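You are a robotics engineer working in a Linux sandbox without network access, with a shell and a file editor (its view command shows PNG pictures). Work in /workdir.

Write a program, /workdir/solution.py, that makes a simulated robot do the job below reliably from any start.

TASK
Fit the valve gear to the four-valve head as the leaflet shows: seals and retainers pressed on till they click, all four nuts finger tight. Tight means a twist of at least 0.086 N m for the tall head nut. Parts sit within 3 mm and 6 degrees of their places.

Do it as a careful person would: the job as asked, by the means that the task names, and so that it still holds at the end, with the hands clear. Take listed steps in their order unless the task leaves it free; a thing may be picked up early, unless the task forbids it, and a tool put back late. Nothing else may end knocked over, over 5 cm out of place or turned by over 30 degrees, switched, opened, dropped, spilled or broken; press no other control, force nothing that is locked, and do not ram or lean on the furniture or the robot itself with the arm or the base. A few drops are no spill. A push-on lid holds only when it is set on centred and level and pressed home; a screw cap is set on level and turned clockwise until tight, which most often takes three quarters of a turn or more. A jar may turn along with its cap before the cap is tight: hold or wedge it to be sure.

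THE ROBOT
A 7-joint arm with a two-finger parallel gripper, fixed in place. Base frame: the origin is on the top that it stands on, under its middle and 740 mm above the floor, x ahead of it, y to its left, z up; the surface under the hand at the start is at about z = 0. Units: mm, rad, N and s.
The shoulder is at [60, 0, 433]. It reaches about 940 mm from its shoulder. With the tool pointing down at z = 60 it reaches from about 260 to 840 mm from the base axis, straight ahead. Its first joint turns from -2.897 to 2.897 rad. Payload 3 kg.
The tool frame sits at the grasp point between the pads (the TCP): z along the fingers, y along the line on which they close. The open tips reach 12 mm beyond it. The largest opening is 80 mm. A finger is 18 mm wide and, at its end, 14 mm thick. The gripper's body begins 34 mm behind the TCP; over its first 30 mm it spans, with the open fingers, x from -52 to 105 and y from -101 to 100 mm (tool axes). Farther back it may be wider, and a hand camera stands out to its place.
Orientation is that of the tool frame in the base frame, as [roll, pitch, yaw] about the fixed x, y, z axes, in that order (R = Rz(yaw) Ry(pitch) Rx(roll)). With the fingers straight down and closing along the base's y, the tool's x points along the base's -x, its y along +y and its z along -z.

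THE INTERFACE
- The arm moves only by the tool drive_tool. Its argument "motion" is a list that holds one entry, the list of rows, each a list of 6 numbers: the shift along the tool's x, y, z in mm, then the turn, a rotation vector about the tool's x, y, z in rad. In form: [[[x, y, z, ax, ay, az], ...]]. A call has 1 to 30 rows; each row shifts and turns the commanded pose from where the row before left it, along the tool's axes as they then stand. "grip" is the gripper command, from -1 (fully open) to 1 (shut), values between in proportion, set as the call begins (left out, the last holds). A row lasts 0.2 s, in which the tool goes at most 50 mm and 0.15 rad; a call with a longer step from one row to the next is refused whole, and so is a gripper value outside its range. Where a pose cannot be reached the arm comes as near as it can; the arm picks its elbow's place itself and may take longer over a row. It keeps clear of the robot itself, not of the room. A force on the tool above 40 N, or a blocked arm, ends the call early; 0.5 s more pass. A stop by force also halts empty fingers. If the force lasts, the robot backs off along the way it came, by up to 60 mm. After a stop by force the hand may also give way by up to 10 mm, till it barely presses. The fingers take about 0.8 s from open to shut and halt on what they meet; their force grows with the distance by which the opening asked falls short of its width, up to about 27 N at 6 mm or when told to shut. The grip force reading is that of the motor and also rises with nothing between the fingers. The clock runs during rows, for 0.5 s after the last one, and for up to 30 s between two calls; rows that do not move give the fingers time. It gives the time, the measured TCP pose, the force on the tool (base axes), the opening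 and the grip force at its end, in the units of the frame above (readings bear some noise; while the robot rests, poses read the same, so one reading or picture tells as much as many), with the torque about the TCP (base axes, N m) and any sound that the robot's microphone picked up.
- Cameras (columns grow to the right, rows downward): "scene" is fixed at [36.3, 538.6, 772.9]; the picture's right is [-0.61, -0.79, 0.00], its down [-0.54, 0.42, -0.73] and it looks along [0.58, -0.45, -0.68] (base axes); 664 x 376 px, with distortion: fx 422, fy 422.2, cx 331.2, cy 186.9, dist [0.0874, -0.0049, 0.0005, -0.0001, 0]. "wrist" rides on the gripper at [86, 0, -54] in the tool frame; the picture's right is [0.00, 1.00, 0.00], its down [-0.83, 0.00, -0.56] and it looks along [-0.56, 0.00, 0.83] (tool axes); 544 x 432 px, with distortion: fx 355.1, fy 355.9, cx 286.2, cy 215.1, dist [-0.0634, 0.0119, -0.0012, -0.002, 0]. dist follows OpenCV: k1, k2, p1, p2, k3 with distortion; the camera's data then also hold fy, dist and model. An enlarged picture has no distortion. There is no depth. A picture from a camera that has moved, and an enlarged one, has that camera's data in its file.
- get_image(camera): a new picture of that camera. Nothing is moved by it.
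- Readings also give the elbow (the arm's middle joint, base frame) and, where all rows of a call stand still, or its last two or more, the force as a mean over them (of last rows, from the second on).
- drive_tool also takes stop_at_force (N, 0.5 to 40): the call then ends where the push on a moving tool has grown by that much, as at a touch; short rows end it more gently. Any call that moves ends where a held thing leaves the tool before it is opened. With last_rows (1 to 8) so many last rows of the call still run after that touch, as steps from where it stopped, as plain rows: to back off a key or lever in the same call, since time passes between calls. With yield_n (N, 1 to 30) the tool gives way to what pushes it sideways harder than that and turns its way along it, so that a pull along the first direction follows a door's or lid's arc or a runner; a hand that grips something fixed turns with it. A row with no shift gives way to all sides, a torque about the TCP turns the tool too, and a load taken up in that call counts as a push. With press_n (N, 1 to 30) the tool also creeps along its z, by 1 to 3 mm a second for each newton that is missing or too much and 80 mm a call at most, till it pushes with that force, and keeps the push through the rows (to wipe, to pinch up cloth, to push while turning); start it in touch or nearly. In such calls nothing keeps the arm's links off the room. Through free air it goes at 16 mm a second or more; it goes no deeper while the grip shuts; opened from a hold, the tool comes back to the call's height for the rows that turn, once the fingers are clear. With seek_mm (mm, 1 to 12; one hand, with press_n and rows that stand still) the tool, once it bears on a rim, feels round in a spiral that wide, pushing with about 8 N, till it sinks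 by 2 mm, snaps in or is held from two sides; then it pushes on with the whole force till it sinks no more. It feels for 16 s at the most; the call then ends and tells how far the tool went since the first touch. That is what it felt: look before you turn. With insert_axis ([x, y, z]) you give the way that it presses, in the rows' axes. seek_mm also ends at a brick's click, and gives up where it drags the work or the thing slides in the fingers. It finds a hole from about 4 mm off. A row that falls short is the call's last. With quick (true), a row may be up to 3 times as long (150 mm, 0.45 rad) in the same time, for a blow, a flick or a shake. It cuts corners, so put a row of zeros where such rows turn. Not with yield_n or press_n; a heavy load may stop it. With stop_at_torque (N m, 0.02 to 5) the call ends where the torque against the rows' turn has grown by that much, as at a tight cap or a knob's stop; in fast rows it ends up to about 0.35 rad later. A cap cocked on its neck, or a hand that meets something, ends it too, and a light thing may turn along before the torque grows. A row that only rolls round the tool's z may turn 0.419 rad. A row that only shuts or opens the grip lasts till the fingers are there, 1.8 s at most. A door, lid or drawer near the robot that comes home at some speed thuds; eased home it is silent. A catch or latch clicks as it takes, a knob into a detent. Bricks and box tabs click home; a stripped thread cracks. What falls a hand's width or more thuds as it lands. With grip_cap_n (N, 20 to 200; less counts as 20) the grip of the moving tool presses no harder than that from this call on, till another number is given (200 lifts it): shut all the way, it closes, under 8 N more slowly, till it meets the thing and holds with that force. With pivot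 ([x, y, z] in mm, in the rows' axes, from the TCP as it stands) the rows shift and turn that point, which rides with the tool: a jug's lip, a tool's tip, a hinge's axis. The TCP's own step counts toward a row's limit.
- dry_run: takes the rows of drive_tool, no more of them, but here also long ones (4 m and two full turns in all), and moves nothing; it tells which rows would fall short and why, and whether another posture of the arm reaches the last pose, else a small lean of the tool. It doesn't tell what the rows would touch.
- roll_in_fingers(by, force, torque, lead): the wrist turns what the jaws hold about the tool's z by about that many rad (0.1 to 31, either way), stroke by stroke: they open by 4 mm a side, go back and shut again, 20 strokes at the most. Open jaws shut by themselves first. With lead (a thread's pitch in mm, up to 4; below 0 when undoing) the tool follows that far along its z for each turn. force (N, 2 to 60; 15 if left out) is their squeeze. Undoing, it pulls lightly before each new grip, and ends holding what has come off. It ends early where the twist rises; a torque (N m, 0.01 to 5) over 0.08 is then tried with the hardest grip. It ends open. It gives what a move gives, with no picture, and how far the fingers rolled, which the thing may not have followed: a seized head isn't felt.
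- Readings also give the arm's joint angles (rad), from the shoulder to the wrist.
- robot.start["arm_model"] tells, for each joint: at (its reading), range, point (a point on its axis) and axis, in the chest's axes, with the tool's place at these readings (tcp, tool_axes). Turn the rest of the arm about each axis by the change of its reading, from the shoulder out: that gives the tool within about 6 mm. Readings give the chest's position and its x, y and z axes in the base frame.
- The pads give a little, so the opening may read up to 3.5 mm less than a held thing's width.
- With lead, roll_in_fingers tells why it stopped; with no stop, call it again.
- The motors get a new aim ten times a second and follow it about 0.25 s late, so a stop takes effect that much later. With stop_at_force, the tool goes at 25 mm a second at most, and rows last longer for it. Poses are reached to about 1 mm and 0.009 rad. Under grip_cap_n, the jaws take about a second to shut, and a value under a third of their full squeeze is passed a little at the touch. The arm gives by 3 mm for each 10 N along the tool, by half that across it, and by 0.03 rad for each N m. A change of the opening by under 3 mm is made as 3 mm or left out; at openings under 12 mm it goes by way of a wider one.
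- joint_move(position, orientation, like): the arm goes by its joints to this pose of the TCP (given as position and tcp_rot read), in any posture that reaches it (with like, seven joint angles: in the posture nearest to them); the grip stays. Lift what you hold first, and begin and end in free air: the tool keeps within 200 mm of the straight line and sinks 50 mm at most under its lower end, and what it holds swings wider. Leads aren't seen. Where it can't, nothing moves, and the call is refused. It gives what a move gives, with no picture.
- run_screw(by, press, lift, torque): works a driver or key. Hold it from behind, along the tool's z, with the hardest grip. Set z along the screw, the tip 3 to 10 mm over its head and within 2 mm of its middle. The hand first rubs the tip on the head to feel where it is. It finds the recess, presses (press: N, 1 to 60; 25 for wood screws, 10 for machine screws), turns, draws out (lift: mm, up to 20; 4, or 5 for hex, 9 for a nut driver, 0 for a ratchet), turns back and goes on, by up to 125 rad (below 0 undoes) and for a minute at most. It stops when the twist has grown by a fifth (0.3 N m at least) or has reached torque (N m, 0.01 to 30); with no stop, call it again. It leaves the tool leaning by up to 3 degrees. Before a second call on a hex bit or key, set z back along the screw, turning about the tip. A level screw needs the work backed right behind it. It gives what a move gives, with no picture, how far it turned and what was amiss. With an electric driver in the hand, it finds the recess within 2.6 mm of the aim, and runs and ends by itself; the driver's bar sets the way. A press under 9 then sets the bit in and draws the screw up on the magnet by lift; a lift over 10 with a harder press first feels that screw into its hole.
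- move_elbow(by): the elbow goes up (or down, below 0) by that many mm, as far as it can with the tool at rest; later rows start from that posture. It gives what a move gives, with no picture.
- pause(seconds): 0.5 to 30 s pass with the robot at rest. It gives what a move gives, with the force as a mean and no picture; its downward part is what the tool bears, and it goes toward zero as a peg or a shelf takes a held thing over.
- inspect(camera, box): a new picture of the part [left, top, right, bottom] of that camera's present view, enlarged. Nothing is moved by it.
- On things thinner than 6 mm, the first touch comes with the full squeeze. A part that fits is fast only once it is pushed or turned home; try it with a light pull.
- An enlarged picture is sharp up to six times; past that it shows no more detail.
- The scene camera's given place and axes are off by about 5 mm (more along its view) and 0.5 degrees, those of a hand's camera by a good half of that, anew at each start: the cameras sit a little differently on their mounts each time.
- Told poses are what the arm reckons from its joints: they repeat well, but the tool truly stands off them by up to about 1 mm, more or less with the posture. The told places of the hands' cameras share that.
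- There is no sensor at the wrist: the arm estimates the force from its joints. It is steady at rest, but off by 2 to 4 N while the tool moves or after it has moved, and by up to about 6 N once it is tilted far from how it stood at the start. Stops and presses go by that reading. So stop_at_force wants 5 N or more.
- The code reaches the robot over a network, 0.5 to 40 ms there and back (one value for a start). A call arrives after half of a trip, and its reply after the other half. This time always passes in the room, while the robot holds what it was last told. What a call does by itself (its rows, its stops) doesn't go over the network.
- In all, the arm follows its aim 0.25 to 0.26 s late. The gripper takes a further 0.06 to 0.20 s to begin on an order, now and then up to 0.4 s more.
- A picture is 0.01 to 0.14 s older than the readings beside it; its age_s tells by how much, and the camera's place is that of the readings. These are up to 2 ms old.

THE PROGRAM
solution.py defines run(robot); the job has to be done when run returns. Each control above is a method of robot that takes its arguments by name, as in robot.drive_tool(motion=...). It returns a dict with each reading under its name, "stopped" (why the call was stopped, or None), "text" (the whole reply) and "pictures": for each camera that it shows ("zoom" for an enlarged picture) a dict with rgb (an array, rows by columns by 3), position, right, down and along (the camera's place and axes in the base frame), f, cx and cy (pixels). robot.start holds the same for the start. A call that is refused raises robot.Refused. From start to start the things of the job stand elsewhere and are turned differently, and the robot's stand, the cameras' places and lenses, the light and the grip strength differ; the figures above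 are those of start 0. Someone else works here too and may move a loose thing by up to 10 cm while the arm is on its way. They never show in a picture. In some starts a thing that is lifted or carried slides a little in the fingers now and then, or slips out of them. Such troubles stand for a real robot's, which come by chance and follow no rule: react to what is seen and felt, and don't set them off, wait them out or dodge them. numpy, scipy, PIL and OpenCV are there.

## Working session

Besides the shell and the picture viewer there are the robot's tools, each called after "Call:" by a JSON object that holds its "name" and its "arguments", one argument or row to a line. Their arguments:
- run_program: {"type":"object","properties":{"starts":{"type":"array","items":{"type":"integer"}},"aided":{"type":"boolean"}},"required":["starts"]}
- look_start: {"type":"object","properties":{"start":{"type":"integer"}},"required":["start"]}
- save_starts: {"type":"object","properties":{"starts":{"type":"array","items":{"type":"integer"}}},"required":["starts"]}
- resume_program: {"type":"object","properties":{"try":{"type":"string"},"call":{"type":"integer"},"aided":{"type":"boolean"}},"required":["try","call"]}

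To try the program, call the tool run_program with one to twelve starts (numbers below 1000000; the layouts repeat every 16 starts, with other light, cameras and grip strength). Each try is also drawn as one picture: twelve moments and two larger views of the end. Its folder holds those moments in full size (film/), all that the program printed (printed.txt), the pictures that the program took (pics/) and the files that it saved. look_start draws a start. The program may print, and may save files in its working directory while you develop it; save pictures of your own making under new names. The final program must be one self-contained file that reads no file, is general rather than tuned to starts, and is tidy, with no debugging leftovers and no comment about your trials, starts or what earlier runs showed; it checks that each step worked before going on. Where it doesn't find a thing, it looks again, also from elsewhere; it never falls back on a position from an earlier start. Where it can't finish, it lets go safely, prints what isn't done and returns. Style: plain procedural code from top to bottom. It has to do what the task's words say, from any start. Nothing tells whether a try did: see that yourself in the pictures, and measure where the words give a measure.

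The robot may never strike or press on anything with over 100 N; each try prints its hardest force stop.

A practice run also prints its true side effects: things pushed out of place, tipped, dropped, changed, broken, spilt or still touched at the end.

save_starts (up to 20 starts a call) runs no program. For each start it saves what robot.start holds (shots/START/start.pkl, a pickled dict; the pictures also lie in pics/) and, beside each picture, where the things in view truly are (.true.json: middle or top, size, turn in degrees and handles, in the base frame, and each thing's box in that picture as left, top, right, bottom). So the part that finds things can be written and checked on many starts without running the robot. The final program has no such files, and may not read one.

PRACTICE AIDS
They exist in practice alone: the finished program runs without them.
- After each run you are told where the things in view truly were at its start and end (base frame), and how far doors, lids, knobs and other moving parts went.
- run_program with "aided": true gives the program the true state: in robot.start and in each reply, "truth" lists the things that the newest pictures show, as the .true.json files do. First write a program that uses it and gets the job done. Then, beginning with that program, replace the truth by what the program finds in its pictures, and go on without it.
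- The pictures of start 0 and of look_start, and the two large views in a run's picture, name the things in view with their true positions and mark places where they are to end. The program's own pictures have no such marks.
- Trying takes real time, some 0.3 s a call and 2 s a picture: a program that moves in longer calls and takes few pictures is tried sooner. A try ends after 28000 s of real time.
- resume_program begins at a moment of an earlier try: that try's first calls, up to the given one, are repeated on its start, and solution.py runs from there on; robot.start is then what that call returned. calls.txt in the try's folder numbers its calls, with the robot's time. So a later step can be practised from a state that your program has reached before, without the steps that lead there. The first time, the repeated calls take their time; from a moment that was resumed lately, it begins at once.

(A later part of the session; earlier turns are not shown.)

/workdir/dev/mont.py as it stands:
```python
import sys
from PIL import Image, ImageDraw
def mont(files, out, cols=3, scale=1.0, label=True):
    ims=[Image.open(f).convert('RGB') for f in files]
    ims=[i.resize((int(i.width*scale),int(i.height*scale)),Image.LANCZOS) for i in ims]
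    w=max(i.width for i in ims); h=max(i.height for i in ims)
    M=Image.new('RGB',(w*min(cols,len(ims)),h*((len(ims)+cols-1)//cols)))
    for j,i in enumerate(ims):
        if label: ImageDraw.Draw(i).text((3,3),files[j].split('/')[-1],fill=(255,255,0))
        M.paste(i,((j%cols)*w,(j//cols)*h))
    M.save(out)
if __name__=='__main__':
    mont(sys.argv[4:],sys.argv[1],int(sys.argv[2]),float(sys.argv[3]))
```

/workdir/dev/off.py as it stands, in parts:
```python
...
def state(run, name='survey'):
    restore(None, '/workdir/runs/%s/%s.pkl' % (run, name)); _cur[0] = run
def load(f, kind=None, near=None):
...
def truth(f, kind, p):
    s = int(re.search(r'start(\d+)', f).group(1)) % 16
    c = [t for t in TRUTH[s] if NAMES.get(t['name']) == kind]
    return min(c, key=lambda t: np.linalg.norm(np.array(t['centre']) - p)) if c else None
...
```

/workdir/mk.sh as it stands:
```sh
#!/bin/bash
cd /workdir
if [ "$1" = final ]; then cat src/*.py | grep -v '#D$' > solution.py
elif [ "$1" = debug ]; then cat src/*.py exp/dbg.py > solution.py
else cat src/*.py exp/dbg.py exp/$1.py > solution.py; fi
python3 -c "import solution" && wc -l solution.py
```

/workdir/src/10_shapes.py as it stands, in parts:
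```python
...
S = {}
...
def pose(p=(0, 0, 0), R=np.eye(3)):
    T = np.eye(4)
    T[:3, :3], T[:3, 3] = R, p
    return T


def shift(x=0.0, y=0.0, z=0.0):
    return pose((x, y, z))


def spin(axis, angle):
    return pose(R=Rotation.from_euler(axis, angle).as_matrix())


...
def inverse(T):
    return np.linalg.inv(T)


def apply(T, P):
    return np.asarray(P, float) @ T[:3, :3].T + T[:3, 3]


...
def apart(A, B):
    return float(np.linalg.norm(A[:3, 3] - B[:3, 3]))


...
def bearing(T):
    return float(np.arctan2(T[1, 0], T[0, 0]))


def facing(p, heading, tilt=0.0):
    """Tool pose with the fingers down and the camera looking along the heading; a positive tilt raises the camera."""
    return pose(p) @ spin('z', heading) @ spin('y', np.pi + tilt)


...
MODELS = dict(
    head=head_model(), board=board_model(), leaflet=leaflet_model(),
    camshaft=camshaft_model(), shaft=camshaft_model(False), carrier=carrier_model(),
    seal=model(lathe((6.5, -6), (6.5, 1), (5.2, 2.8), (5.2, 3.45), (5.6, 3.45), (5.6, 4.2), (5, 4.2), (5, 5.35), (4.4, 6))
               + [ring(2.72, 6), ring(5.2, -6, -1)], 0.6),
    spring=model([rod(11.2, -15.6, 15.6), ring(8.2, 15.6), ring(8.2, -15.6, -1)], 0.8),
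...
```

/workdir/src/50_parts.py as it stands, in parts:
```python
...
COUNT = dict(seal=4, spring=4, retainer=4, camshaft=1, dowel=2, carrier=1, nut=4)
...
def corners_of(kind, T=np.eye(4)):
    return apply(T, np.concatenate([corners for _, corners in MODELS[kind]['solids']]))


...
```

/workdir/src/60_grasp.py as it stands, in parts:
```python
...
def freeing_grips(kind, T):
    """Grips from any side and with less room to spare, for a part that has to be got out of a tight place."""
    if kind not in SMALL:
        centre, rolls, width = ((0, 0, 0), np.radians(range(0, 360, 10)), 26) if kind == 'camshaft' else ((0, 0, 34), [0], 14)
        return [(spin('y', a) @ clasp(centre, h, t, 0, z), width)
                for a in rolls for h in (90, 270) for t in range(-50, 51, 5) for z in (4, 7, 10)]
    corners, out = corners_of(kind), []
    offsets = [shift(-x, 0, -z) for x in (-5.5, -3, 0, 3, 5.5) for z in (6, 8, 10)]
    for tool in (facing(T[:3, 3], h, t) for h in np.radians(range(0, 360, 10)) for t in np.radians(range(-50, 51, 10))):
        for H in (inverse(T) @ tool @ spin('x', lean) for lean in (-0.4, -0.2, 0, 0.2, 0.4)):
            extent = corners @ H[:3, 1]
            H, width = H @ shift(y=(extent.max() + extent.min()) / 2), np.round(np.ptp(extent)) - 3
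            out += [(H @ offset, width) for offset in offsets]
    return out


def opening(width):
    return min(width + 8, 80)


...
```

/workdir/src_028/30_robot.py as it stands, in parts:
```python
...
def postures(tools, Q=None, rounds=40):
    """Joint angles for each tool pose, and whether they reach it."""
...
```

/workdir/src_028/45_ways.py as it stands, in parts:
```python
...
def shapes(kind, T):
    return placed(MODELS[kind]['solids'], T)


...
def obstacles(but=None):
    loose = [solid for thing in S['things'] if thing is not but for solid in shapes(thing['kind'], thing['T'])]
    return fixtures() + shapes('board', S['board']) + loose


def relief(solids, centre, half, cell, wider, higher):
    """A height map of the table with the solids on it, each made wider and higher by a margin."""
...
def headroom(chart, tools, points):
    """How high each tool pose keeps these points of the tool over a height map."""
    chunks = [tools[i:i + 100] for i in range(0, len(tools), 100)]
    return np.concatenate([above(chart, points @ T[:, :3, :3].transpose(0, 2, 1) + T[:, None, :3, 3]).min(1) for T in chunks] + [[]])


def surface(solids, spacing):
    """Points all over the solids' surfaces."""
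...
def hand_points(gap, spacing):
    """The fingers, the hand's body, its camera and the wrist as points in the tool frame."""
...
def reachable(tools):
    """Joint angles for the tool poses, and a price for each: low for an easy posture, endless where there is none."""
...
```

```bash
cd /workdir && cat src/70_fit.py; cat exp/dbg.py
```

```text
# ---------------------------------------------------------------- fitting parts to the head

SEATS = ([(kind, shift(*at, z)) for kind, z in (('seal', 82.2), ('spring', 83.3), ('retainer', 104)) for at in STEMS]
         + [('camshaft', shift(z=BEARING_TOP))] + [('dowel', shift(*at, 92)) for at in STUDS[:2]]
         + [('carrier', shift(z=BEARING_TOP))] + [('nut', shift(*at, 120)) for at in STUDS])
# The height of a part's origin just before it meets the head, and where the fingers let go of it, over its seat.
ENTRY = dict(seal=(36, 0.5), spring=(46, 0), retainer=(14, 0.7), camshaft=(24, 0), dowel=(39, 11.3), carrier=(34.5, 0), nut=(11, 7.9))
# For a push with the finger tips: their gap and the height of the part's top over its origin.
PUSH = dict(seal=(7, 6), spring=(15, 17), retainer=(8, 6), dowel=(9, 8.2), carrier=(8, 40))
CLICKS = ('seal', 'retainer')
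FLAT = np.pi / 3


def locate_head():
    """Bring the head's pose up to date from where the camera is; it has some play on its board."""
    pic = photo(apply(S['head'], (0, 0, 85)), 190)
    pic['screens'] += [solid for kind, seat in S['fitted'] for solid in shapes(kind, S['head'] @ seat)]
    if S['held']:
        pic['screens'] += shapes(S['held']['kind'], pic['tool'] @ S['held']['G'])
    for radius, turns in ((4, (0,)), (30, (-0.08, -0.04, 0, 0.04, 0.08))):
        guesses = [pose((*S['head'][:2, 3], HEAD_LIFT)) @ spin('z', bearing(S['head']) + a) for a in turns]
        _, share, T = search(MODELS['head'], guesses, [pic], radius, [1.5, 1, 0.6, 0.4, 0.3, 0.3], keep=2,
                             loose=(3, 3, 0.01, 1e-5, 1e-5, 0.01))
        log('  head', round(share, 2), vec(inverse(S['head']) @ T)[[0, 1, 5]]); save('head_%d' % (share * 100), pic, [(MODELS['head'], T)])  #D
        if share > 0.55:
            S['head'] = T
            if apart(T, S['board']) > 4 or askew(T, S['board']) > 0.04:
                S['board'] = shift(z=-HEAD_LIFT) @ T
            return True
    return False


def steady():
    """Look at how the part sits in the fingers. False if it has slid or can't be made out."""
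    held = S['held']
    kind, G, M = held['kind'], held['G'], MODELS[held['kind']]
    pic = photo(middle(kind, S['tool'] @ G), 50 if kind in SMALL else 135)
    tool, fits = pic['tool'], []
    for z in (0, -2.5, 2.5, 5):
        T = fit(M, tool @ shift(z=z) @ G, [pic], [1.5] + FINE, (0.7, 0.5, 0.7, 0.02, 0.08, 0.02), tool[:3, :3])
        fits.append((np.divide(*agreement(M, T, [pic])) - 0.05 * (z != 0), inverse(tool) @ T))
    share, seen = max(fits, key=lambda c: c[0])
    save('in_%s_%d' % (kind, share * 100), pic, [(M, tool @ seen)]); log('  inhand', round(share, 2), (seen - G)[:3, 3], np.degrees(rotvec(seen[:3, :3] @ G[:3, :3].T)))  #D
    if share < SURE[kind] - 0.05:
        return False
    held['G'] = seen
    if apart(seen, G) > (1.5 if kind in SMALL else 3) or angle(seen[:3, 2], G[:3, 2]) > 0.09:
        return False
    if kind in SMALL:
        held['G'] = pose(seen[:3, 3], G[:3, :3])
    return True


def lower(goal, force, beyond=2.5):
    """Go straight down to a tool pose, feeling round for the way in where it sticks. How high the tool ends over it."""
    held = S['held']
    for radius in (1.0, 1.8, 0):
        drive(shift(z=-beyond) @ goal, step=3, stop_at_force=force)
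        left = S['tool'][2, 3] - goal[2, 3]
        log('  lower', round(left, 1), 'F', round(S['force'], 1), 'miss', (S['tool'] - goal)[:2, 3])  #D
        if left < 1.7 or not radius or S['held'] is not held:
            return left
        here = shift(z=left - 3) @ goal
        drive(*[shift(x, y) @ here for x, y in circle(radius, n=8)], here)


def push_home(kind, seat):
    """Push on a part's top with the finger tips, till it clicks if it should. False if it isn't felt in its seat."""
    gap, top = PUSH[kind]
    heading = np.arctan2(-S['aim'][0, 1], S['aim'][1, 1])
    goal = facing(apply(S['head'] @ seat, (np.sign(seat[0, 3]) * 2.0 * (kind == 'dowel'), 0, top + 12)), heading)
    settle(shift(z=6) @ goal, step=10, stop_at_force=10)
    jaws(gap)
    left = lower(goal, 16 if kind == 'dowel' else 9, 7)
    if kind in CLICKS and abs(left) < 3:
        for depth in (7, 10, 13, 16, 19):
            if S['clicked'] or not drive(shift(z=-depth) @ goal, step=3):
                break
            log('  press', depth, round(S['tool'][2, 3] - goal[2, 3], 1), 'F', round(S['force'], 1))  #D
    rise(goal[2, 3] + 50, 10)
    return S['clicked'] if kind in CLICKS else -2.5 < left < 1.7


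def seen_in_seat(kind, seat, heights=(0,), turns=(0,)):
    """The pose in which a part shows at its seat, in the seat's frame, or None."""
    M, T = MODELS[kind], S['head'] @ seat
    pic = screened(photo(middle(kind, T) + (0, 0, np.mean(heights)), 45 if kind in SMALL else 140))
    loose = (0.4, 0.4, 2, 0.005, 0.005, 0.2) if kind in SMALL else (1, 1, 3, 0.05, 0.05, 0.02)
    fits = [fit(M, T @ shift(z=z) @ spin('z', a), [pic], FINE, loose, T[:3, :3]) for z in heights for a in turns]
    share, seen = max(((np.divide(*agreement(M, U, [pic])), U) for U in fits), key=lambda c: c[0])
    if kind == 'camshaft':
        _, share, seen = rolled(seen, [pic])
    log('  seen', round(share, 2), vec(inverse(T) @ seen)); save('seen_%s_%d' % (kind, share * 100), pic, [(M, seen)])  #D
    return inverse(T) @ seen if share > SURE[kind] else None


def nut_height(seat):
    seen = seen_in_seat('nut', seat, np.arange(0, 9, 1.3), np.radians((0, 15, 30, 45)))
    return None if seen is None else seen[2, 3]


def screw_down(seat):
    """Run the nut down its stud a flat at a time, in the sector that the carrier leaves to the fingers, and tighten it."""
    start, lowest = S['aim'], apply(S['head'], (0, 0, 134.5))[2]
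    drive(start @ spin('z', FLAT), turn=0.2)
    let_go(19)
    drive(start, turn=0.36)
    strokes, before = 8, 99
    for _ in range(8):
        for _ in range(strokes):
            start = shift(z=-min(0.25, start[2, 3] - lowest)) @ start
            drive(S['aim'], start @ spin('z', FLAT), turn=0.36, gap=0)
            gripped = S['gap'] > 10
            log('    stroke', S['gap'], round(S['force'], 1))  #D
            drive(S['aim'], start, turn=0.36, gap=19)
            if not gripped:
                return False
        height = nut_height(seat)
        if height is None or height < 1.3 or height > before - 0.2:
            break
        strokes, before = int(np.clip((height - 0.8) / 0.33, 1, 10)), height
    for _ in range(30):
        reply = note(S['robot'].roll_in_fingers(by=1.04, force=15, torque=0.15, lead=1.5))
        brief(reply, '    roll')  #D
        S['aim'] = S['tool']
        if S['gap'] < 10:
            return False
        drive(start, turn=0.36)
        if reply['stopped'] or reply['fingers rolled'] < 1:
            height = nut_height(seat)
            return height is None or height < 1.5
    return False


def insert(seat):
    """Bring the held part into its seat and check that it is there. False if it is still in the hand, or lost."""
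    kind, lenient = S['held']['kind'], S['held']['tries'] > 4
    entry, release = ENTRY[kind]
    if not (steady() or lenient) or not travel(shift(z=entry + 20) @ approach(kind, seat, S['held']['G'])[1]):
        return False
    if not locate_head() or not (steady() or lenient):
        return False
    goal, S['clicked'] = approach(kind, seat, S['held']['G'])[1], False
    if askew(goal, S['aim']) > 0.3:
        goal = S['head'] @ seat @ inverse(S['head'] @ seat @ spin('z', np.pi)) @ goal
    settle(shift(z=entry) @ goal)
    if S['held']:
        left = lower(shift(z=release) @ goal, 22 if kind == 'seal' else 10, 0 if kind == 'dowel' else 2.5)
        if S['held'] and left > (2.5 if kind in ('nut', 'camshaft', 'carrier') else 5):
            rise(goal[2, 3] + entry + 15, 5)
            return False
    if kind == 'nut' and S['held']:
        done = screw_down(seat)
    else:
        if S['held']:
            drive(shift(z=S['tool'][2, 3] - goal[2, 3]) @ goal)
        let_go(GRIPS[kind][1] + (3.5 if kind == 'dowel' else 7))
        done = kind in PUSH and (S['clicked'] and kind in CLICKS or push_home(kind, seat))
    jaws(GRIPS[kind][1] + 7) if kind == 'nut' else None
    rise(goal[2, 3] + entry + 20)
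    if kind == 'camshaft':
        seen = seen_in_seat(kind, seat, (0, 4))
        done = seen is not None and np.linalg.norm(seen[:3, 3]) < 1.8 and angle(seen[:3, 1], (0, 1, 0)) < 0.035
    S['lost'] = None if done else (S['head'] @ seat)[:3, 3]
    return done


def seek(kind, near):
    """Find a part that isn't where it was thought to be: first close by, then all over the bench."""
    log('SEEK', kind, near)  #D
    if near is not None and view(np.r_[near[:2], BOARD_TOP], 380):
        scan(np.r_[near[:2], BOARD_TOP], 0.2)
    return any(loose(kind) or survey([kind], thorough) for thorough in range(3)) or bool(loose(kind))


def make_room(thing):
    """Move the nearest other part out of the way."""
    others = sorted((other for other in S['things'] if other is not thing), key=lambda other: apart(other['T'], thing['T']))
    for other in others[:3]:
        if apart(other['T'], thing['T']) < 110 and examine(other) and take(other, None):
            set_down()
            return


def fit_part(kind, seat):
    """Fetch a part of this kind, stand it the right way up if need be, and fit it."""
    thing = None
    for _ in range(25):
        if S['lost'] is not None or not loose(kind):
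            near, S['lost'] = S['lost'], None
            if not seek(kind, near):
                return False
        if thing is None:
            thing = min(loose(kind), key=lambda t: t['tries'] - t['share'] + apart(t['T'], S['head']) / 1000)
        if not examine(thing):
            forget(thing)
            S['lost'], thing = thing['T'][:3, 3], None
        elif not take(thing, seat):
            thing['tries'] += 1
            if thing.get('blocked') and all(other.get('blocked') for other in loose(kind)):
                make_room(thing)
            thing = None
        elif S['held']['direct'] and insert(seat):
            S['fitted'].append((kind, seat))
            return True
        else:
            thing = set_down() if S['held'] else None
    return False


def assemble():
    """Do the job. What isn't done comes back, as a list of words."""
    if not find_bench():
        return ['the head and its leaflet were not found; nothing is fitted']
    survey(COUNT)
    log('missing', {k: missing(k) for k in COUNT if missing(k)}); dump('survey')  #D
    for i, (kind, seat) in enumerate(SEATS):
        log('=====', kind, seat[:3, 3])  #D
        if not fit_part(kind, seat):
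            return [f'{kind} at x {seat[0, 3]:.0f}, y {seat[1, 3]:.0f} of the head' for kind, seat in SEATS[i:]]
        dump('s%02d' % i)  #D
    return []


def run(robot):
    begin(robot)
    try:
        undone = assemble()
    except robot.Refused as refusal:
        undone = [f'{len(SEATS) - len(S["fitted"])} parts, after the robot refused a call: {refusal}']
    if S['held']:
        set_down()
    rise(S['aim'][2, 3] + 60)
    jaws(80)
    print('Not done: ' + '; '.join(undone) if undone else 'The valve gear is fitted.')


import pickle, time
np.set_printoptions(precision=2, suppress=True, linewidth=170)
def vec(T): return np.r_[T[:3,3], np.degrees(rotvec(T[:3,:3]))]
def log(*a):
    with open('log.txt', 'a') as f: print('%6.1f' % S.get('t', 0), *a, file=f)
def brief(r, tag=''):
    log(tag, 'p', np.array(r['position']), 'F', np.array(r['force']), 'gap', r['finger_gap'], 'STOP %s' % r['stopped'][:110] if r['stopped'] else '',
          {k: v for k, v in r.items() if not k.startswith('stopped') and k not in ('t','position','force','wrist_torque','finger_gap','gripper_force','pictures','text','truth','arm_model','tcp_rot','joint angles','elbow','chest position','chest axes','stops so far','mean force',"joints allow a turn about the tool's z of")} or '')
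    return r
def drawn(pic, items=()):
    im = pic['rgb'].copy()
    for M, T in items:
        for u, v in outline(M, T, pic)[1][::2]:
            cv2.circle(im, (int(u*16), int(v*16)), 12, (255,0,255), -1, cv2.LINE_AA, 4)
    return im
def save(name, pic, items=()):
    S['n'] = S.get('n', 0) + 1; name = 'd%04d_%03d_%s' % (S['t'], S['n'], name)
    cv2.imwrite(name + '.jpg', drawn(pic, items)[..., ::-1])
    small = {k: v for k, v in pic.items() if k in ('f', 'c', 'T', 'tool')}
    small.update(jpg=cv2.imencode('.jpg', pic['rgb'], [cv2.IMWRITE_JPEG_QUALITY, 95])[1], gap=S['gap'], state={k: S.get(k) for k in ('head', 'board', 'leaflet', 'fitted', 'camera', 'wood')},
                 things=[(t['kind'], t['T']) for t in S['things']], held=S['held'] and (S['held']['kind'], S['held']['G']))
    pickle.dump((small, [T for M, T in items]), open(name + '.pkl', 'wb'))
def dump(name='state'):
    D = {k: v for k, v in S.items() if k not in ('robot', 'maps')}
    D['things'] = [{k: v for k, v in t.items() if k != 'pic'} for t in S['things']]
    D['lens'] = {**S['lens'], 'rgb': np.broadcast_to(np.uint8(0), (1, 1, 3)), 'shape': S['lens']['rgb'].shape}
    pickle.dump(D, open(name + '.pkl', 'wb')); log('cpu', round(time.process_time()))
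def restore(robot, path):
    S.update(pickle.load(open(path, 'rb'))); S['robot'] = robot; S['lens']['rgb'] = np.zeros(S['lens']['shape'], np.uint8)
    if robot: note({'stopped': None, **robot.start})
```

```bash
cd /workdir && cat dev/t_plan.py dev/off.py && ls runs | tail -30 && ls data dev exp
```

```text
from off import *
import time
starts = [int(a) for a in sys.argv[1:]]
for s in starts:
    run = '028_start%d' % s if s < 4 else '029_start%d' % s
    state(run, 'survey' if s < 4 else 'examined')
    things = []
    for t in S['things']:
        if t.get('ok', True) and t['kind'] != 'spring' and not any(apart(t['T'], o['T']) < 8 for o in things):
            tr = truth(run, t['kind'], middle(t['kind'], t['T']))
            if t['kind'] == 'nut' or tr is None or np.linalg.norm(middle(t['kind'], t['T'])[:2] - tr['centre'][:2]) < 9 or t['share'] > 0.7: things.append(t)
    for tr in TRUTH[s]:
        if tr['name'] == 'valve spring':
            R = spin('z', np.radians(tr['yaw'])) @ spin('y', np.pi / 2 * (45 < tr['tilt'] < 135))
            c = np.array(tr['centre']); c[2] = ground(c) + (11.5 if 45 < tr['tilt'] < 135 else 17)
            things.append(dict(kind='spring', T=pose(c) @ R, share=1, tries=0))
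    for t in things: t['failed'] = []
    things = [t for t in things if not (s == 2 and t['T'][2,3] > 30 and t['kind']=='retainer')]
    if s == 2:
        for t in things:
            if t['kind']=='spring' and abs(t['T'][0,3]-811)<1: t['T'] = shift(817.8,371.9,11.5) @ spin('y', np.pi/2)
    S['things'] = things; out = []; t0 = time.process_time()
    for kind in COUNT:
        seat = [T for k, T in SEATS if k == kind][0]
        for t in loose(kind):
            w = plan(t, seat)
            if w['price'] > 4: out.append('%s%s %.1f' % (kind[:3], '' if t['T'][2,2] > 0.98 else '/', w['price']))
            if w['price'] > 10.5: print('   hard', s, kind, round(w['price'],1), 'w', w['width'], 'z', (t['T'] @ w['H'])[:3,2],  apply(inverse(S['board']), t['T'][:3,3]), inverse(S['board'])[:3,:3] @ t['T'][:3,2], t['T'][:3,3])
        S['things'] = [t for t in S['things'] if t['kind'] != kind]
        S['fitted'] += [(k, T) for k, T in SEATS if k == kind]
    print(s, len(things), ', '.join(out), '| cpu', round(time.process_time() - t0))
"""offline helpers: load saved debug pictures into the program's state"""
import sys, glob, pickle, os, re
sys.path.insert(0, '/workdir')
import numpy as np, cv2
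import solution as P
from solution import *
P.log = lambda *a: None
P.save = lambda *a, **k: None
TRUTH = pickle.load(open('/workdir/data/truth.pkl', 'rb'))
NAMES = {'valve spring':'spring','camshaft':'camshaft','hollow dowel':'dowel','rocker carrier':'carrier','stem seal':'seal','spring retainer':'retainer','tall head nut':'nut'}
_cur = [None]
def state(run, name='survey'):
    restore(None, '/workdir/runs/%s/%s.pkl' % (run, name)); _cur[0] = run
def load(f, kind=None, near=None):
    run = f.split('/')[-2]
    if _cur[0] != run: state(run)
    d, poses = pickle.load(open(f, 'rb'))
    S.update({k: v for k, v in d['state'].items() if v is not None}); S['gap'] = d['gap']; S['tool'] = d['tool']
    S['things'] = [dict(kind=k, T=T, share=1, tries=0) for k, T in d['things']]
    S['held'] = d['held'] and dict(kind=d['held'][0], G=d['held'][1])
    pic = dict(rgb=cv2.imdecode(d['jpg'], 1), f=d['f'], c=d['c'], T=d['T'], tool=d['tool'], screens=placed(hand_solids(d['gap']), d['tool']))
    return pic, poses
def nearest(kind, p, within=30):
    c = [t for t in S['things'] if t['kind'] == kind and np.linalg.norm(t['T'][:3, 3] - p) < within]
    return min(c, key=lambda t: np.linalg.norm(t['T'][:3, 3] - p)) if c else None
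def truth(f, kind, p):
    s = int(re.search(r'start(\d+)', f).group(1)) % 16
    c = [t for t in TRUTH[s] if NAMES.get(t['name']) == kind]
    return min(c, key=lambda t: np.linalg.norm(np.array(t['centre']) - p)) if c else None
def sheet(ims, cols=4, scale=0.7, out='/tmp/m.png'):
    ims = [cv2.resize(i, None, fx=scale, fy=scale, interpolation=cv2.INTER_AREA) for i in ims]
    h, w = max(i.shape[0] for i in ims), max(i.shape[1] for i in ims)
    M = np.zeros((h * ((len(ims) + cols - 1) // cols), w * min(cols, len(ims)), 3), np.uint8)
    for j, i in enumerate(ims): M[j // cols * h:j // cols * h + i.shape[0], j % cols * w:j % cols * w + i.shape[1]] = i
    cv2.imwrite(out, M[..., ::-1])
def label(im, text):
    im = im.copy(); cv2.putText(im, text, (4, 20), 0, 0.6, (255, 255, 0), 2); return im
014_start0
015_start0
016_start0
017_start0
018_start0
019_start0
020_start0
021_start0
022_start0
023_start0
024_start0
025_start0
026_start0
027_start0
028_start0
028_start1
028_start2
028_start3
029_start10
029_start11
029_start12
029_start13
029_start14
029_start15
029_start4
029_start5
029_start6
029_start7
029_start8
029_start9
data:
cal.pkl
cam.pkl
head.pkl
leaf.pkl
parts.pkl
s0.pkl
s1.pkl
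s10.pkl
s11.pkl
s12.pkl
s13.pkl
s14.pkl
s15.pkl
s2.pkl
s3.pkl
s4.pkl
s5.pkl
s6.pkl
s7.pkl
s8.pkl
s9.pkl
truth.pkl

dev:
base.py
board.py
dv.py
kin.py
meas.py
mkparts.py
mont.py
nv.py
off.py
showpk.py
t_all.py
t_big.py
t_blue.py
t_col.py
t_fing.py
t_fing2.py
t_fix.py
t_he.py
t_head.py
t_head2.py
t_head3.py
t_in.py
t_large.py
t_leaf.py
t_lobe.py
t_mos.py
t_one.py
t_ph.py
t_plan.py
t_scene.py
t_small.py
t_spot.py
t_spr.py
vis.py

exp:
dbg.py
e1.py
e10.py
e11.py
e12.py
e13.py
e2.py
e20.py
e3.py
e4.py
e5.py
e6.py
e7.py
e8.py
e9.py
```

```bash
cd /workdir && ./mk.sh debug && cat > dev/t_inf.py <<'EOF'
from off import *
import sys
s = int(sys.argv[1]); near = np.array([float(a) for a in sys.argv[2:4]])
run = '028_start%d' % s if s < 4 else '029_start%d' % s
state(run, 'survey' if s < 4 else 'examined')
for t in S['things']: t['failed'] = []
t = min(S['things'], key=lambda t: np.linalg.norm(t['T'][:2,3]-near))
print(t['kind'], t['T'][:3,3], t['T'][:3,2], apply(inverse(S['board']), t['T'][:3,3]), 'board bearing', np.degrees(bearing(S['board'])))
order = list(COUNT)
S['things'] = [o for o in S['things'] if order.index(o['kind']) >= order.index(t['kind'])]
print([(o['kind'], o['T'][:3,3].round()) for o in S['things'] if o is not t and apart(o['T'], t['T']) < 100])
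for src in (turning_grips, freeing_grips):
    grips = src(t['kind'], t['T'])
    tools = t['T'] @ np.array([H for H,_ in grips]); widths = np.array([w for _,w in grips])
    ok = tools[:,2,2] < -0.62
    heights, corner, cell = relief(obstacles(t), t['T'][:3,3], 260, 1, 0.6, 1.0)
    own = relief(shapes(t['kind'], t['T']), t['T'][:3,3], 260, 1, 0.3, 0)[0]
    chart = np.maximum(heights, own), corner, cell
    free = np.zeros(len(tools), bool)
    for w in set(widths):
        i = np.flatnonzero(ok & (widths == w))
        h = headroom(chart, tools[i], hand_points(opening(w), 30)); i = i[h > 0]
        free[i] = headroom(chart, tools[i], hand_points(opening(w), 2.5)) > 0
    i = np.flatnonzero(free)
    print(src.__name__, len(grips), 'down', ok.sum(), 'free', free.sum())
    if len(i):
        Q, okk = postures(tools[i]); pr = reachable(tools[i])[1]
        print(' ik ok', okk.sum(), 'finite', np.isfinite(pr).sum(), 'Q4 max', Q[okk,3].max() if okk.any() else None)
        zs = np.unique(tools[i,:3,2].round(1), axis=0); print(' z dirs', zs[:40].tolist())
print(S['arm']['range'])
EOF
cd dev && for a in "3 170 114" "7 379 -763" "8 781 424" "11 818 -352"; do python3 t_inf.py $a; done
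```

```text
1636 solution.py
dowel [170.55 113.67   8.  ] [-0. -0.  1.] [269.61 146.18   8.  ] board bearing 179.99262040834103
[('carrier', array([176., 210.,  12.]))]
turning_grips 7560 down 7560 free 0
freeing_grips 29700 down 27540 free 0
[[-2.86  2.86]
 [-1.73  1.73]
 [-2.86  2.86]
 [ 0.1   3.04]
 [-2.86  2.86]
 [-0.58  3.12]
 [-3.65  2.08]]
retainer [ 378.85 -763.36    6.  ] [-0.  0.  1.] [-323.14 -168.39    6.  ] board bearing 89.99948965551138
[]
turning_grips 7560 down 7560 free 138
 ik ok 0 finite 0 Q4 max None
 z dirs [[-0.7, -0.1, -0.7], [-0.7, 0.1, -0.7], [-0.7, 0.2, -0.7], [-0.6, -0.1, -0.8], [-0.6, 0.0, -0.8], [-0.5, -0.1, -0.9], [-0.5, 0.0, -0.9], [-0.4, -0.1, -0.9], [-0.4, 0.0, -0.9], [-0.3, -0.1, -0.9], [-0.3, -0.0, -1.0], [-0.3, 0.0, -0.9], [-0.2, -0.0, -1.0], [-0.1, -0.0, -1.0], [0.0, -0.0, -1.0], [0.1, -0.0, -1.0], [0.2, -0.1, -1.0], [0.2, 0.0, -1.0], [0.2, 0.1, -1.0], [0.3, -0.1, -0.9], [0.3, 0.0, -1.0], [0.3, -0.0, -0.9], [0.3, 0.1, -0.9], [0.4, -0.1, -0.9], [0.4, -0.0, -0.9], [0.4, 0.1, -0.9], [0.5, -0.0, -0.9], [0.5, 0.1, -0.9], [0.6, -0.0, -0.8]]
freeing_grips 29700 down 27540 free 404
 ik ok 1 finite 0 Q4 max 0.5939541757912051
 z dirs [[-0.8, -0.1, -0.6], [-0.8, -0.0, -0.6], [-0.8, 0.1, -0.6], [-0.7, -0.3, -0.6], [-0.7, 0.3, -0.6], [-0.6, -0.2, -0.8], [-0.6, -0.1, -0.8], [-0.6, 0.0, -0.8], [-0.6, 0.1, -0.8], [-0.6, 0.2, -0.8], [-0.5, -0.2, -0.9], [-0.5, -0.1, -0.9], [-0.5, 0.0, -0.9], [-0.5, 0.1, -0.9], [-0.5, 0.2, -0.9], [-0.3, -0.2, -0.9], [-0.3, -0.1, -0.9], [-0.3, 0.0, -0.9], [-0.3, 0.1, -0.9], [-0.3, 0.2, -0.9], [-0.2, -0.1, -1.0], [-0.2, 0.0, -1.0], [-0.2, 0.1, -1.0], [-0.0, -0.0, -1.0], [0.2, -0.1, -1.0], [0.2, -0.0, -1.0], [0.2, 0.1, -1.0], [0.3, -0.1, -0.9], [0.3, 0.0, -0.9], [0.3, 0.1, -0.9], [0.5, -0.2, -0.9], [0.5, -0.1, -0.9], [0.5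, -0.0, -0.9], [0.5, 0.1, -0.9], [0.5, 0.2, -0.9], [0.6, -0.2, -0.8], [0.6, -0.1, -0.8], [0.6, -0.0, -0.8], [0.6, 0.1, -0.8], [0.6, 0.2, -0.8]]
[[-2.86  2.86]
 [-1.73  1.73]
 [-2.86  2.86]
 [ 0.1   3.04]
 [-2.86  2.86]
 [-0.58  3.12]
 [-3.65  2.08]]
retainer [780.76 423.96   6.  ] [0. 0. 1.] [-290.17 -164.07    6.  ] board bearing 179.98624043157398
[]
turning_grips 7560 down 7560 free 75
 ik ok 0 finite 0 Q4 max None
 z dirs [[-0.1, 0.3, -1.0], [-0.1, 0.3, -0.9], [-0.1, 0.4, -0.9], [-0.0, -0.7, -0.7], [-0.0, -0.6, -0.8], [-0.0, -0.5, -0.9], [-0.0, -0.4, -0.9], [-0.0, -0.3, -1.0], [-0.0, -0.3, -0.9], [-0.0, -0.2, -1.0], [0.0, -0.1, -1.0], [-0.0, -0.0, -1.0], [0.0, 0.1, -1.0], [0.0, 0.2, -1.0], [0.0, 0.3, -1.0], [0.0, 0.3, -0.9], [0.0, 0.4, -0.9], [0.0, 0.5, -0.9]]
freeing_grips 29700 down 27540 free 225
 ik ok 0 finite 0 Q4 max None
 z dirs [[-0.1, -0.8, -0.6], [-0.1, -0.6, -0.8], [-0.1, -0.5, -0.9], [-0.1, -0.3, -0.9], [-0.1, -0.2, -1.0], [-0.1, 0.2, -1.0], [-0.1, 0.3, -0.9], [-0.1, 0.5, -0.9], [-0.1, 0.6, -0.8], [-0.0, -0.8, -0.6], [-0.0, -0.6, -0.8], [-0.0, -0.5, -0.9], [-0.0, -0.3, -0.9], [-0.0, -0.2, -1.0], [-0.0, -0.0, -1.0], [0.0, 0.2, -1.0], [0.0, 0.3, -0.9], [0.0, 0.5, -0.9], [0.0, 0.6, -0.8], [0.1, -0.8, -0.6], [0.1, -0.6, -0.8], [0.1, -0.5, -0.9], [0.1, -0.3, -0.9], [0.1, -0.2, -1.0], [0.1, 0.2, -1.0], [0.1, 0.3, -0.9], [0.1, 0.5, -0.9], [0.1, 0.6, -0.8]]
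[[-2.86  2.86]
 [-1.73  1.73]
 [-2.86  2.86]
 [ 0.1   3.04]
 [-2.86  2.86]
 [-0.58  3.12]
 [-3.65  2.08]]
retainer [ 817.99 -352.4     6.  ] [-0. -0.  1.] [-336.11 -168.82    6.  ] board bearing 135.0554365858632
[]
turning_grips 7560 down 7560 free 194
 ik ok 0 finite 0 Q4 max None
 z dirs [[-0.7, -0.2, -0.7], [-0.6, -0.4, -0.7], [-0.6, -0.2, -0.8], [-0.5, -0.5, -0.7], [-0.5, -0.3, -0.8], [-0.5, -0.2, -0.8], [-0.5, -0.1, -0.9], [-0.4, -0.5, -0.8], [-0.4, -0.4, -0.8], [-0.4, -0.3, -0.9], [-0.4, -0.2, -0.9], [-0.4, -0.1, -0.9], [-0.3, -0.6, -0.8], [-0.3, -0.6, -0.7], [-0.3, -0.5, -0.8], [-0.3, -0.4, -0.9], [-0.3, -0.3, -0.9], [-0.3, -0.2, -0.9], [-0.2, -0.4, -0.9], [-0.2, -0.2, -1.0], [-0.2, -0.2, -0.9], [-0.2, -0.1, -1.0], [-0.2, -0.0, -1.0], [-0.1, -0.2, -1.0], [-0.1, -0.1, -1.0], [-0.1, -0.0, -1.0], [-0.0, -0.1, -1.0], [0.0, 0.0, -1.0], [0.0, 0.1, -1.0], [0.1, 0.0, -1.0], [0.1, 0.1, -1.0], [0.1, 0.2, -1.0], [0.2, 0.0, -1.0], [0.2, 0.1, -1.0], [0.2, 0.2, -1.0], [0.2, 0.2, -0.9], [0.2, 0.3, -0.9], [0.2, 0.4, -0.9], [0.3, 0.1, -0.9], [0.3, 0.2, -0.9]]
freeing_grips 29700 down 27540 free 578
 ik ok 0 finite 0 Q4 max None
 z dirs [[-0.8, -0.1, -0.6], [-0.7, -0.4, -0.6], [-0.7, -0.3, -0.6], [-0.6, -0.5, -0.6], [-0.6, -0.3, -0.8], [-0.6, -0.2, -0.8], [-0.6, -0.1, -0.8], [-0.5, -0.6, -0.6], [-0.5, -0.4, -0.8], [-0.5, -0.2, -0.9], [-0.5, -0.1, -0.9], [-0.4, -0.7, -0.6], [-0.4, -0.5, -0.8], [-0.4, -0.3, -0.9], [-0.4, -0.2, -0.9], [-0.3, -0.7, -0.6], [-0.3, -0.6, -0.8], [-0.3, -0.4, -0.9], [-0.3, -0.2, -0.9], [-0.3, -0.1, -0.9], [-0.3, -0.0, -0.9], [-0.2, -0.6, -0.8], [-0.2, -0.5, -0.9], [-0.2, -0.4, -0.9], [-0.2, -0.3, -0.9], [-0.2, -0.1, -1.0], [-0.2, -0.0, -1.0], [-0.1, -0.3, -0.9], [-0.1, -0.2, -1.0], [-0.1, -0.1, -1.0], [-0.0, -0.2, -1.0], [0.0, 0.0, -1.0], [0.0, 0.2, -1.0],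 [0.1, 0.1, -1.0], [0.1, 0.2, -1.0], [0.1, 0.3, -0.9], [0.2, 0.0, -1.0], [0.2, 0.1, -1.0], [0.2, 0.3, -0.9], [0.2, 0.4, -0.9]]
[[-2.86  2.86]
 [-1.73  1.73]
 [-2.86  2.86]
 [ 0.1   3.04]
 [-2.86  2.86]
 [-0.58  3.12]
 [-3.65  2.08]]
```

```bash
cd /workdir && ls runs/028_start3 | head -80; ls runs/028_start3/pics | head; python3 - <<'EOF'
import pickle
T = pickle.load(open('data/truth.pkl','rb'))
for t in T[3]: print(t['name'], t.get('centre'), t.get('size'), t.get('tilt'))
EOF
```

```text
calls.txt
d0004_001_bench.jpg
d0004_001_bench.pkl
d0008_002_wide.jpg
d0008_002_wide.pkl
d0008_003_big_camshaft_54.jpg
d0008_003_big_camshaft_54.pkl
d0008_004_spring_65.jpg
d0008_004_spring_65.pkl
d0008_005_seal_79.jpg
d0008_005_seal_79.pkl
d0008_006_seal_58.jpg
d0008_006_seal_58.pkl
d0008_007_spring_67.jpg
d0008_007_spring_67.pkl
d0008_008_spring_71.jpg
d0008_008_spring_71.pkl
d0008_009_spring_61.jpg
d0008_009_spring_61.pkl
d0008_010_nut_90.jpg
d0008_010_nut_90.pkl
d0008_011_nut_78.jpg
d0008_011_nut_78.pkl
d0008_012_seal_81.jpg
d0008_012_seal_81.pkl
d0008_013_retainer_83.jpg
d0008_013_retainer_83.pkl
d0008_014_dowel_45.jpg
d0008_014_dowel_45.pkl
d0008_015_nut_81.jpg
d0008_015_nut_81.pkl
d0008_016_dowel_47.jpg
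d0008_016_dowel_47.pkl
d0008_017_nut_81.jpg
d0008_017_nut_81.pkl
d0008_018_retainer_83.jpg
d0008_018_retainer_83.pkl
d0008_019_dowel_57.jpg
d0008_019_dowel_57.pkl
d0008_020_dowel_43.jpg
d0008_020_dowel_43.pkl
d0008_021_dowel_43.jpg
d0008_021_dowel_43.pkl
d0008_022_dowel_47.jpg
d0008_022_dowel_47.pkl
d0008_023_dowel_76.jpg
d0008_023_dowel_76.pkl
d0040_024_wide.jpg
d0040_024_wide.pkl
d0040_025_big_carrier_83.jpg
d0040_025_big_carrier_83.pkl
d0049_026_wide.jpg
d0049_026_wide.pkl
d0049_027_seal_81.jpg
d0049_027_seal_81.pkl
d0049_028_retainer_77.jpg
d0049_028_retainer_77.pkl
d0049_029_retainer_76.jpg
d0049_029_retainer_76.pkl
d0059_030_ex_seal_89.jpg
d0059_030_ex_seal_89.pkl
d0065_031_hov_seal_85.jpg
d0065_031_hov_seal_85.pkl
d0072_032_in_seal_50.jpg
d0072_032_in_seal_50.pkl
d0079_033_head_70.jpg
d0079_033_head_70.pkl
d0079_034_in_seal_45.jpg
d0079_034_in_seal_45.pkl
d0092_035_ex_seal_87.jpg
d0092_035_ex_seal_87.pkl
d0100_036_hov_seal_85.jpg
d0100_036_hov_seal_85.pkl
d0110_037_in_seal_44.jpg
d0110_037_in_seal_44.pkl
d0124_038_ex_seal_87.jpg
d0124_038_ex_seal_87.pkl
d0131_039_hov_seal_86.jpg
d0131_039_hov_seal_86.pkl
d0138_040_in_seal_44.jpg
000_scene.json
000_scene.png
000_wrist.json
000_wrist.png
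002_zoom.json
002_zoom.png
003_zoom.json
003_zoom.png
004_zoom.json
004_zoom.png
valve spring [598.0, 362.0, 29.0] [23.0, 23.0, 34.0] 0
valve spring [557.0, 384.0, 29.0] [23.0, 23.0, 34.0] 0
valve spring [687.0, 113.0, 17.0] [23.0, 23.0, 34.0] 0
valve spring [477.0, 137.0, 29.0] [23.0, 23.0, 34.0] 0
camshaft [290.0, 230.0, 35.0] [35.0, 109.0, 35.0] 0
hollow dowel [354.0, 370.0, 20.0] [12.0, 12.0, 16.0] 0
hollow dowel [170.0, 114.0, 8.0] [12.0, 12.0, 16.0] 0
rocker carrier [175.0, 210.0, 32.0] [76.0, 104.0, 40.0] 0
stem seal [604.0, 117.0, 6.0] [13.0, 13.0, 12.0] 90
spring retainer [767.0, 327.0, 18.0] [22.0, 22.0, 12.0] 0
stem seal [418.0, 385.0, 18.0] [13.0, 13.0, 12.0] 0
spring retainer [421.0, 142.0, 18.0] [22.0, 22.0, 12.0] 0
stem seal [736.0, 408.0, 18.0] [13.0, 13.0, 12.0] 0
spring retainer [761.0, 168.0, 18.0] [22.0, 22.0, 12.0] 0
stem seal [565.0, 323.0, 18.0] [13.0, 13.0, 12.0] 0
spring retainer [564.0, 152.0, 18.0] [22.0, 22.0, 12.0] 0
tall head nut [481.0, 407.0, 19.0] [15.0, 13.0, 16.0] 90
```

Call:
{"name": "look_start", "arguments": {
  "start": 3
}}

```text
t: 0.0
position: [258.4, 308.8, 374.2]
tcp_rot: [3.142, 0.0, 3.142]
force: [0.0, -0.1, 0.0]
wrist_torque: [0.0, 0.0, 0.01]
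finger_gap: 80.1
gripper_force: 0.1
joint angles: [0.977, -0.487, 0.023, 2.716, 0.012, 0.913, 0.99]
elbow: [16.0, -60.8, 751.0]
chest position: [-0.0, 0.0, 433.0]
chest axes: [[1.0, 0.0, 0.0], [0.0, 1.0, 0.0], [0.0, 0.0, 1.0]]
pictures: runs/030_start3/pics/000_scene.png, runs/030_start3/pics/000_wrist.png
```

View /workdir/runs/030_start3/pics/000_scene.png

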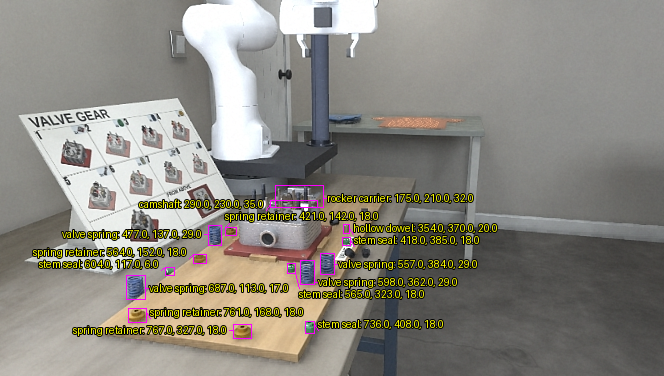

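```bash
cd /workdir && python3 dev/mont.py /tmp/m.png 2 1.0 runs/028_start3/d0040_024_wide.jpg runs/028_start3/d0008_002_wide.jpg runs/028_start3/d0008_023_dowel_76.jpg runs/028_start3/d0004_001_bench.jpg
```

```text
(no output)
```

View /tmp/m.png

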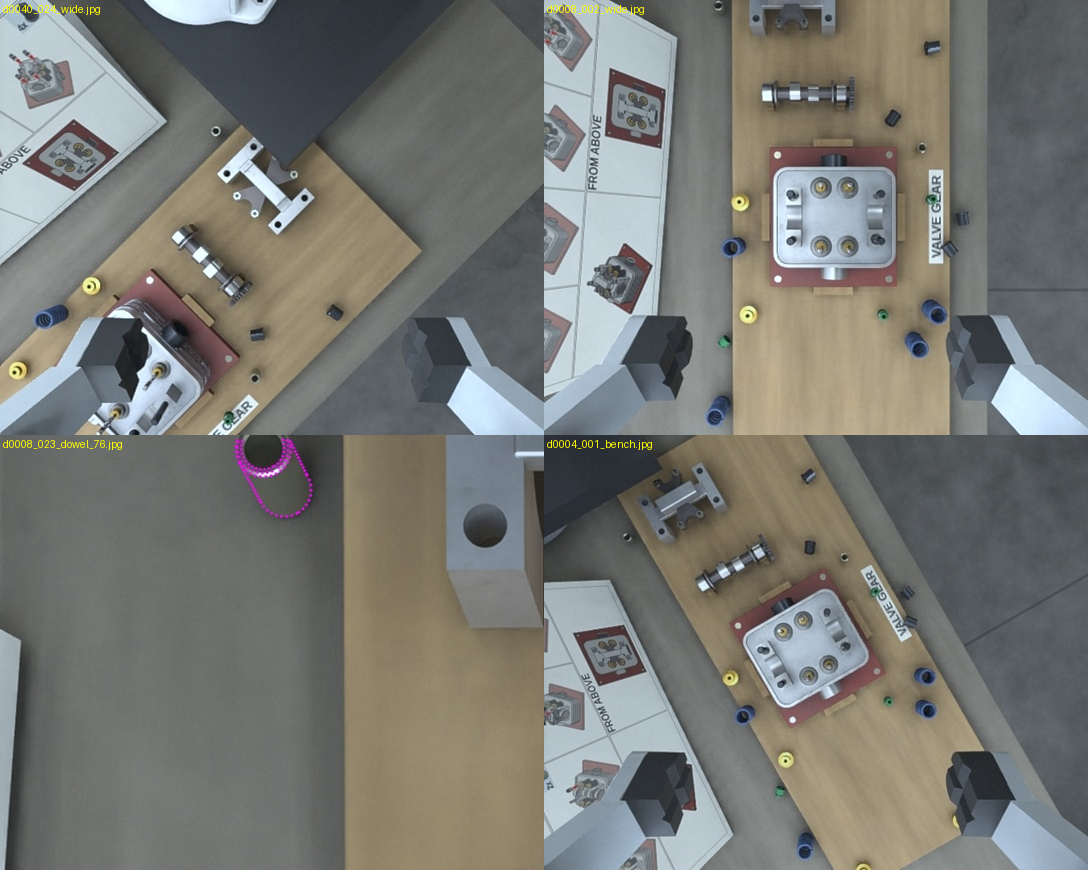

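```bash
cd /workdir && python3 - <<'EOF'
p='src/60_grasp.py'; s=open(p).read()
old=s[s.index("    corners, out = corners_of(kind), []\n"):s.index("def opening(width)")]
new='''    points, out = surface(MODELS[kind]['solids'], 1.5), []
    offsets = np.array([(x, 0, z) for x in (-5.5, -3, 0, 3, 5.5) for z in (6, 8, 10, 12, 14, 16)])
    for tool in (facing(T[:3, 3], h, t) for h in np.radians(range(0, 360, 10)) for t in np.radians(range(-50, 51, 10))):
        for H in (inverse(T) @ tool @ spin('x', lean) for lean in (-0.4, -0.2, 0, 0.2, 0.4)):
            x, y, z = np.moveaxis(points @ H[:3, :3] + offsets[:, None], 2, 0)
            depth = np.minimum(np.minimum(8.77 - abs(x), 12 - z), (17.8 - abs(x) - z) * 0.71)  # inside the pads' outline
            touched, held = (np.array([np.where(depth > d, s * y, -99).max(1) for s in (1, -1)]) for d in (-0.7, 2))
            out += [(H @ pose(-offsets[i]) @ shift(y=(held[0, i] - held[1, i]) / 2), np.round(held[:, i].sum()) - 3)
                    for i in np.flatnonzero(((touched - held).max(0) < 0.6) & (held.sum(0) > 9))]
    return out


'''
s=s.replace(old,new); open(p,'w').write(s)
EOF
./mk.sh debug && cd dev && time python3 t_plan.py 3 7 8 11
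```

```text
1638 solution.py
   hard 3 seal 12.9 w 12.0 z [-0.  0. -1.] [-163.67  143.24    6.5 ] [-0.68  0.73  0.  ] [603.83 116.56   6.5 ]
   hard 3 dowel inf w 12 z [ 0.  0. -1.] [269.61 146.18   8.  ] [0. 0. 1.] [170.55 113.67   8.  ]
3 20 sea/ 12.9, sea 4.5, ret 4.5, dow inf, car 4.9, nut/ 8.4, nut/ 5.0, nut/ 5.2, nut/ 8.5 | cpu 10
   hard 7 retainer 11.5 w 15.0 z [ 0.45 -0.28 -0.85] [-323.14 -168.39    6.  ] [0. 0. 1.] [ 378.85 -763.36    6.  ]
   hard 7 nut 13.0 w 13.0 z [ 0.47  0.25 -0.85] [ -3.8  103.59  18.5 ] [ 0.74 -0.67  0.  ] [ 106.87 -444.02   18.5 ]
   hard 7 nut 12.7 w 12.0 z [-0.32  0.12 -0.94] [  29.08 -167.28    6.5 ] [ 0.61  0.79 -0.  ] [ 377.74 -411.13    6.5 ]
7 19 sea 4.8, sea 4.6, spr/ 8.3, ret 11.5, dow/ 8.6, car 4.8, nut 5.0, nut/ 8.9, nut/ 13.0, nut/ 12.7 | cpu 12
   hard 8 retainer inf w 13 z [-0. -0. -1.] [-290.17 -164.07    6.  ] [-0. -0.  1.] [780.76 423.96   6.  ]
   hard 8 nut 13.0 w 13.0 z [-0.17  0.3  -0.94] [ -7.57 103.07  18.5 ] [-0.79 -0.61  0.  ] [498.09 156.89  18.5 ]
8 19 sea 4.5, spr/ 8.3, ret inf, ret 4.9, car 4.8, nut/ 8.4, nut/ 8.7, nut/ 13.0, nut/ 5.0 | cpu 10
   hard 11 retainer 12.9 w 15.0 z [ 0.52  0.07 -0.85] [-336.11 -168.82    6.  ] [0. 0. 1.] [ 817.99 -352.4     6.  ]
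   hard 11 nut 14.5 w 16.0 z [-0.41  0.49 -0.77] [370.13 -40.02   6.5 ] [-0.46 -0.89  0.  ] [227.13  55.34   6.5 ]
11 20 spr/ 8.3, ret 12.9, ret 4.6, ret 5.3, cam 7.4, car 4.7, nut/ 8.9, nut/ 8.5, nut/ 9.8, nut/ 14.5 | cpu 11
real	0m39.075s
user	0m42.807s
sys	0m0.144s
```

```bash
cd /workdir/dev && for a in "3 170 114" "8 781 424"; do python3 t_inf.py $a | cut -c1-700 | head -8; done
```

```text
dowel [170.55 113.67   8.  ] [-0. -0.  1.] [269.61 146.18   8.  ] board bearing 179.99262040834103
[('carrier', array([176., 210.,  12.]))]
turning_grips 7560 down 7560 free 0
freeing_grips 27144 down 26560 free 0
[[-2.86  2.86]
 [-1.73  1.73]
 [-2.86  2.86]
 [ 0.1   3.04]
retainer [780.76 423.96   6.  ] [0. 0. 1.] [-290.17 -164.07    6.  ] board bearing 179.98624043157398
[]
turning_grips 7560 down 7560 free 75
 ik ok 0 finite 0 Q4 max None
 z dirs [[-0.1, 0.3, -1.0], [-0.1, 0.3, -0.9], [-0.1, 0.4, -0.9], [-0.0, -0.7, -0.7], [-0.0, -0.6, -0.8], [-0.0, -0.5, -0.9], [-0.0, -0.4, -0.9], [-0.0, -0.3, -1.0], [-0.0, -0.3, -0.9], [-0.0, -0.2, -1.0], [0.0, -0.1, -1.0], [-0.0, -0.0, -1.0], [0.0, 0.1, -1.0], [0.0, 0.2, -1.0], [0.0, 0.3, -1.0], [0.0, 0.3, -0.9], [0.0, 0.4, -0.9], [0.0, 0.5, -0.9]]
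freeing_grips 24694 down 22990 free 502
 ik ok 0 finite 0 Q4 max None
 z dirs [[-0.3, -0.6, -0.8], [-0.3, -0.4, -0.9], [-0.3, 0.4, -0.8], [-0.2, -0.6, -0.8], [-0.2, -0.5, -0.9], [-0.2, -0.5, -0.8], [-0.2, -0.4, -0.9], [-0.2, -0.3, -0.9], [-0.2, 0.5, -0.8], [-0.1, -0.8, -0.6], [-0.1, -0.6, -0.8], [-0.1, -0.5, -0.9], [-0.1, -0.5, -0.8], [-0.1, -0.3, -0.9], [-0.1, -0.2, -1.0], [-0.1, 0.2, -1.0], [-0.1, 0.3, -0.9], [-0.1, 0.5, -0.9], [-0.1, 0.5, -0.8], [-0.1, 0.6, -0.8], [-0.0, -0.8, -0.6], [-0.0, -0.6, -0.8], [-0.0, -0.5, -0.9], [0.0, -0.5, -0.8], [-0.0, -0.3, -0.9], [-0.0, -0.2, -1.0], [0.0, -0.0, -1.0], [0.0, 0.2, -1.0], [0.0, 0.3, -0.9], [0.0, 0.5, -0.9], [0.0, 0.6, -0.8], [0.1, -0.8, -0.6], [0.1, -0.6, -0.8], [0.1, -0.5, -0.9], [0.1, -0.5, -0.8], [0.1, -0.3, 
```

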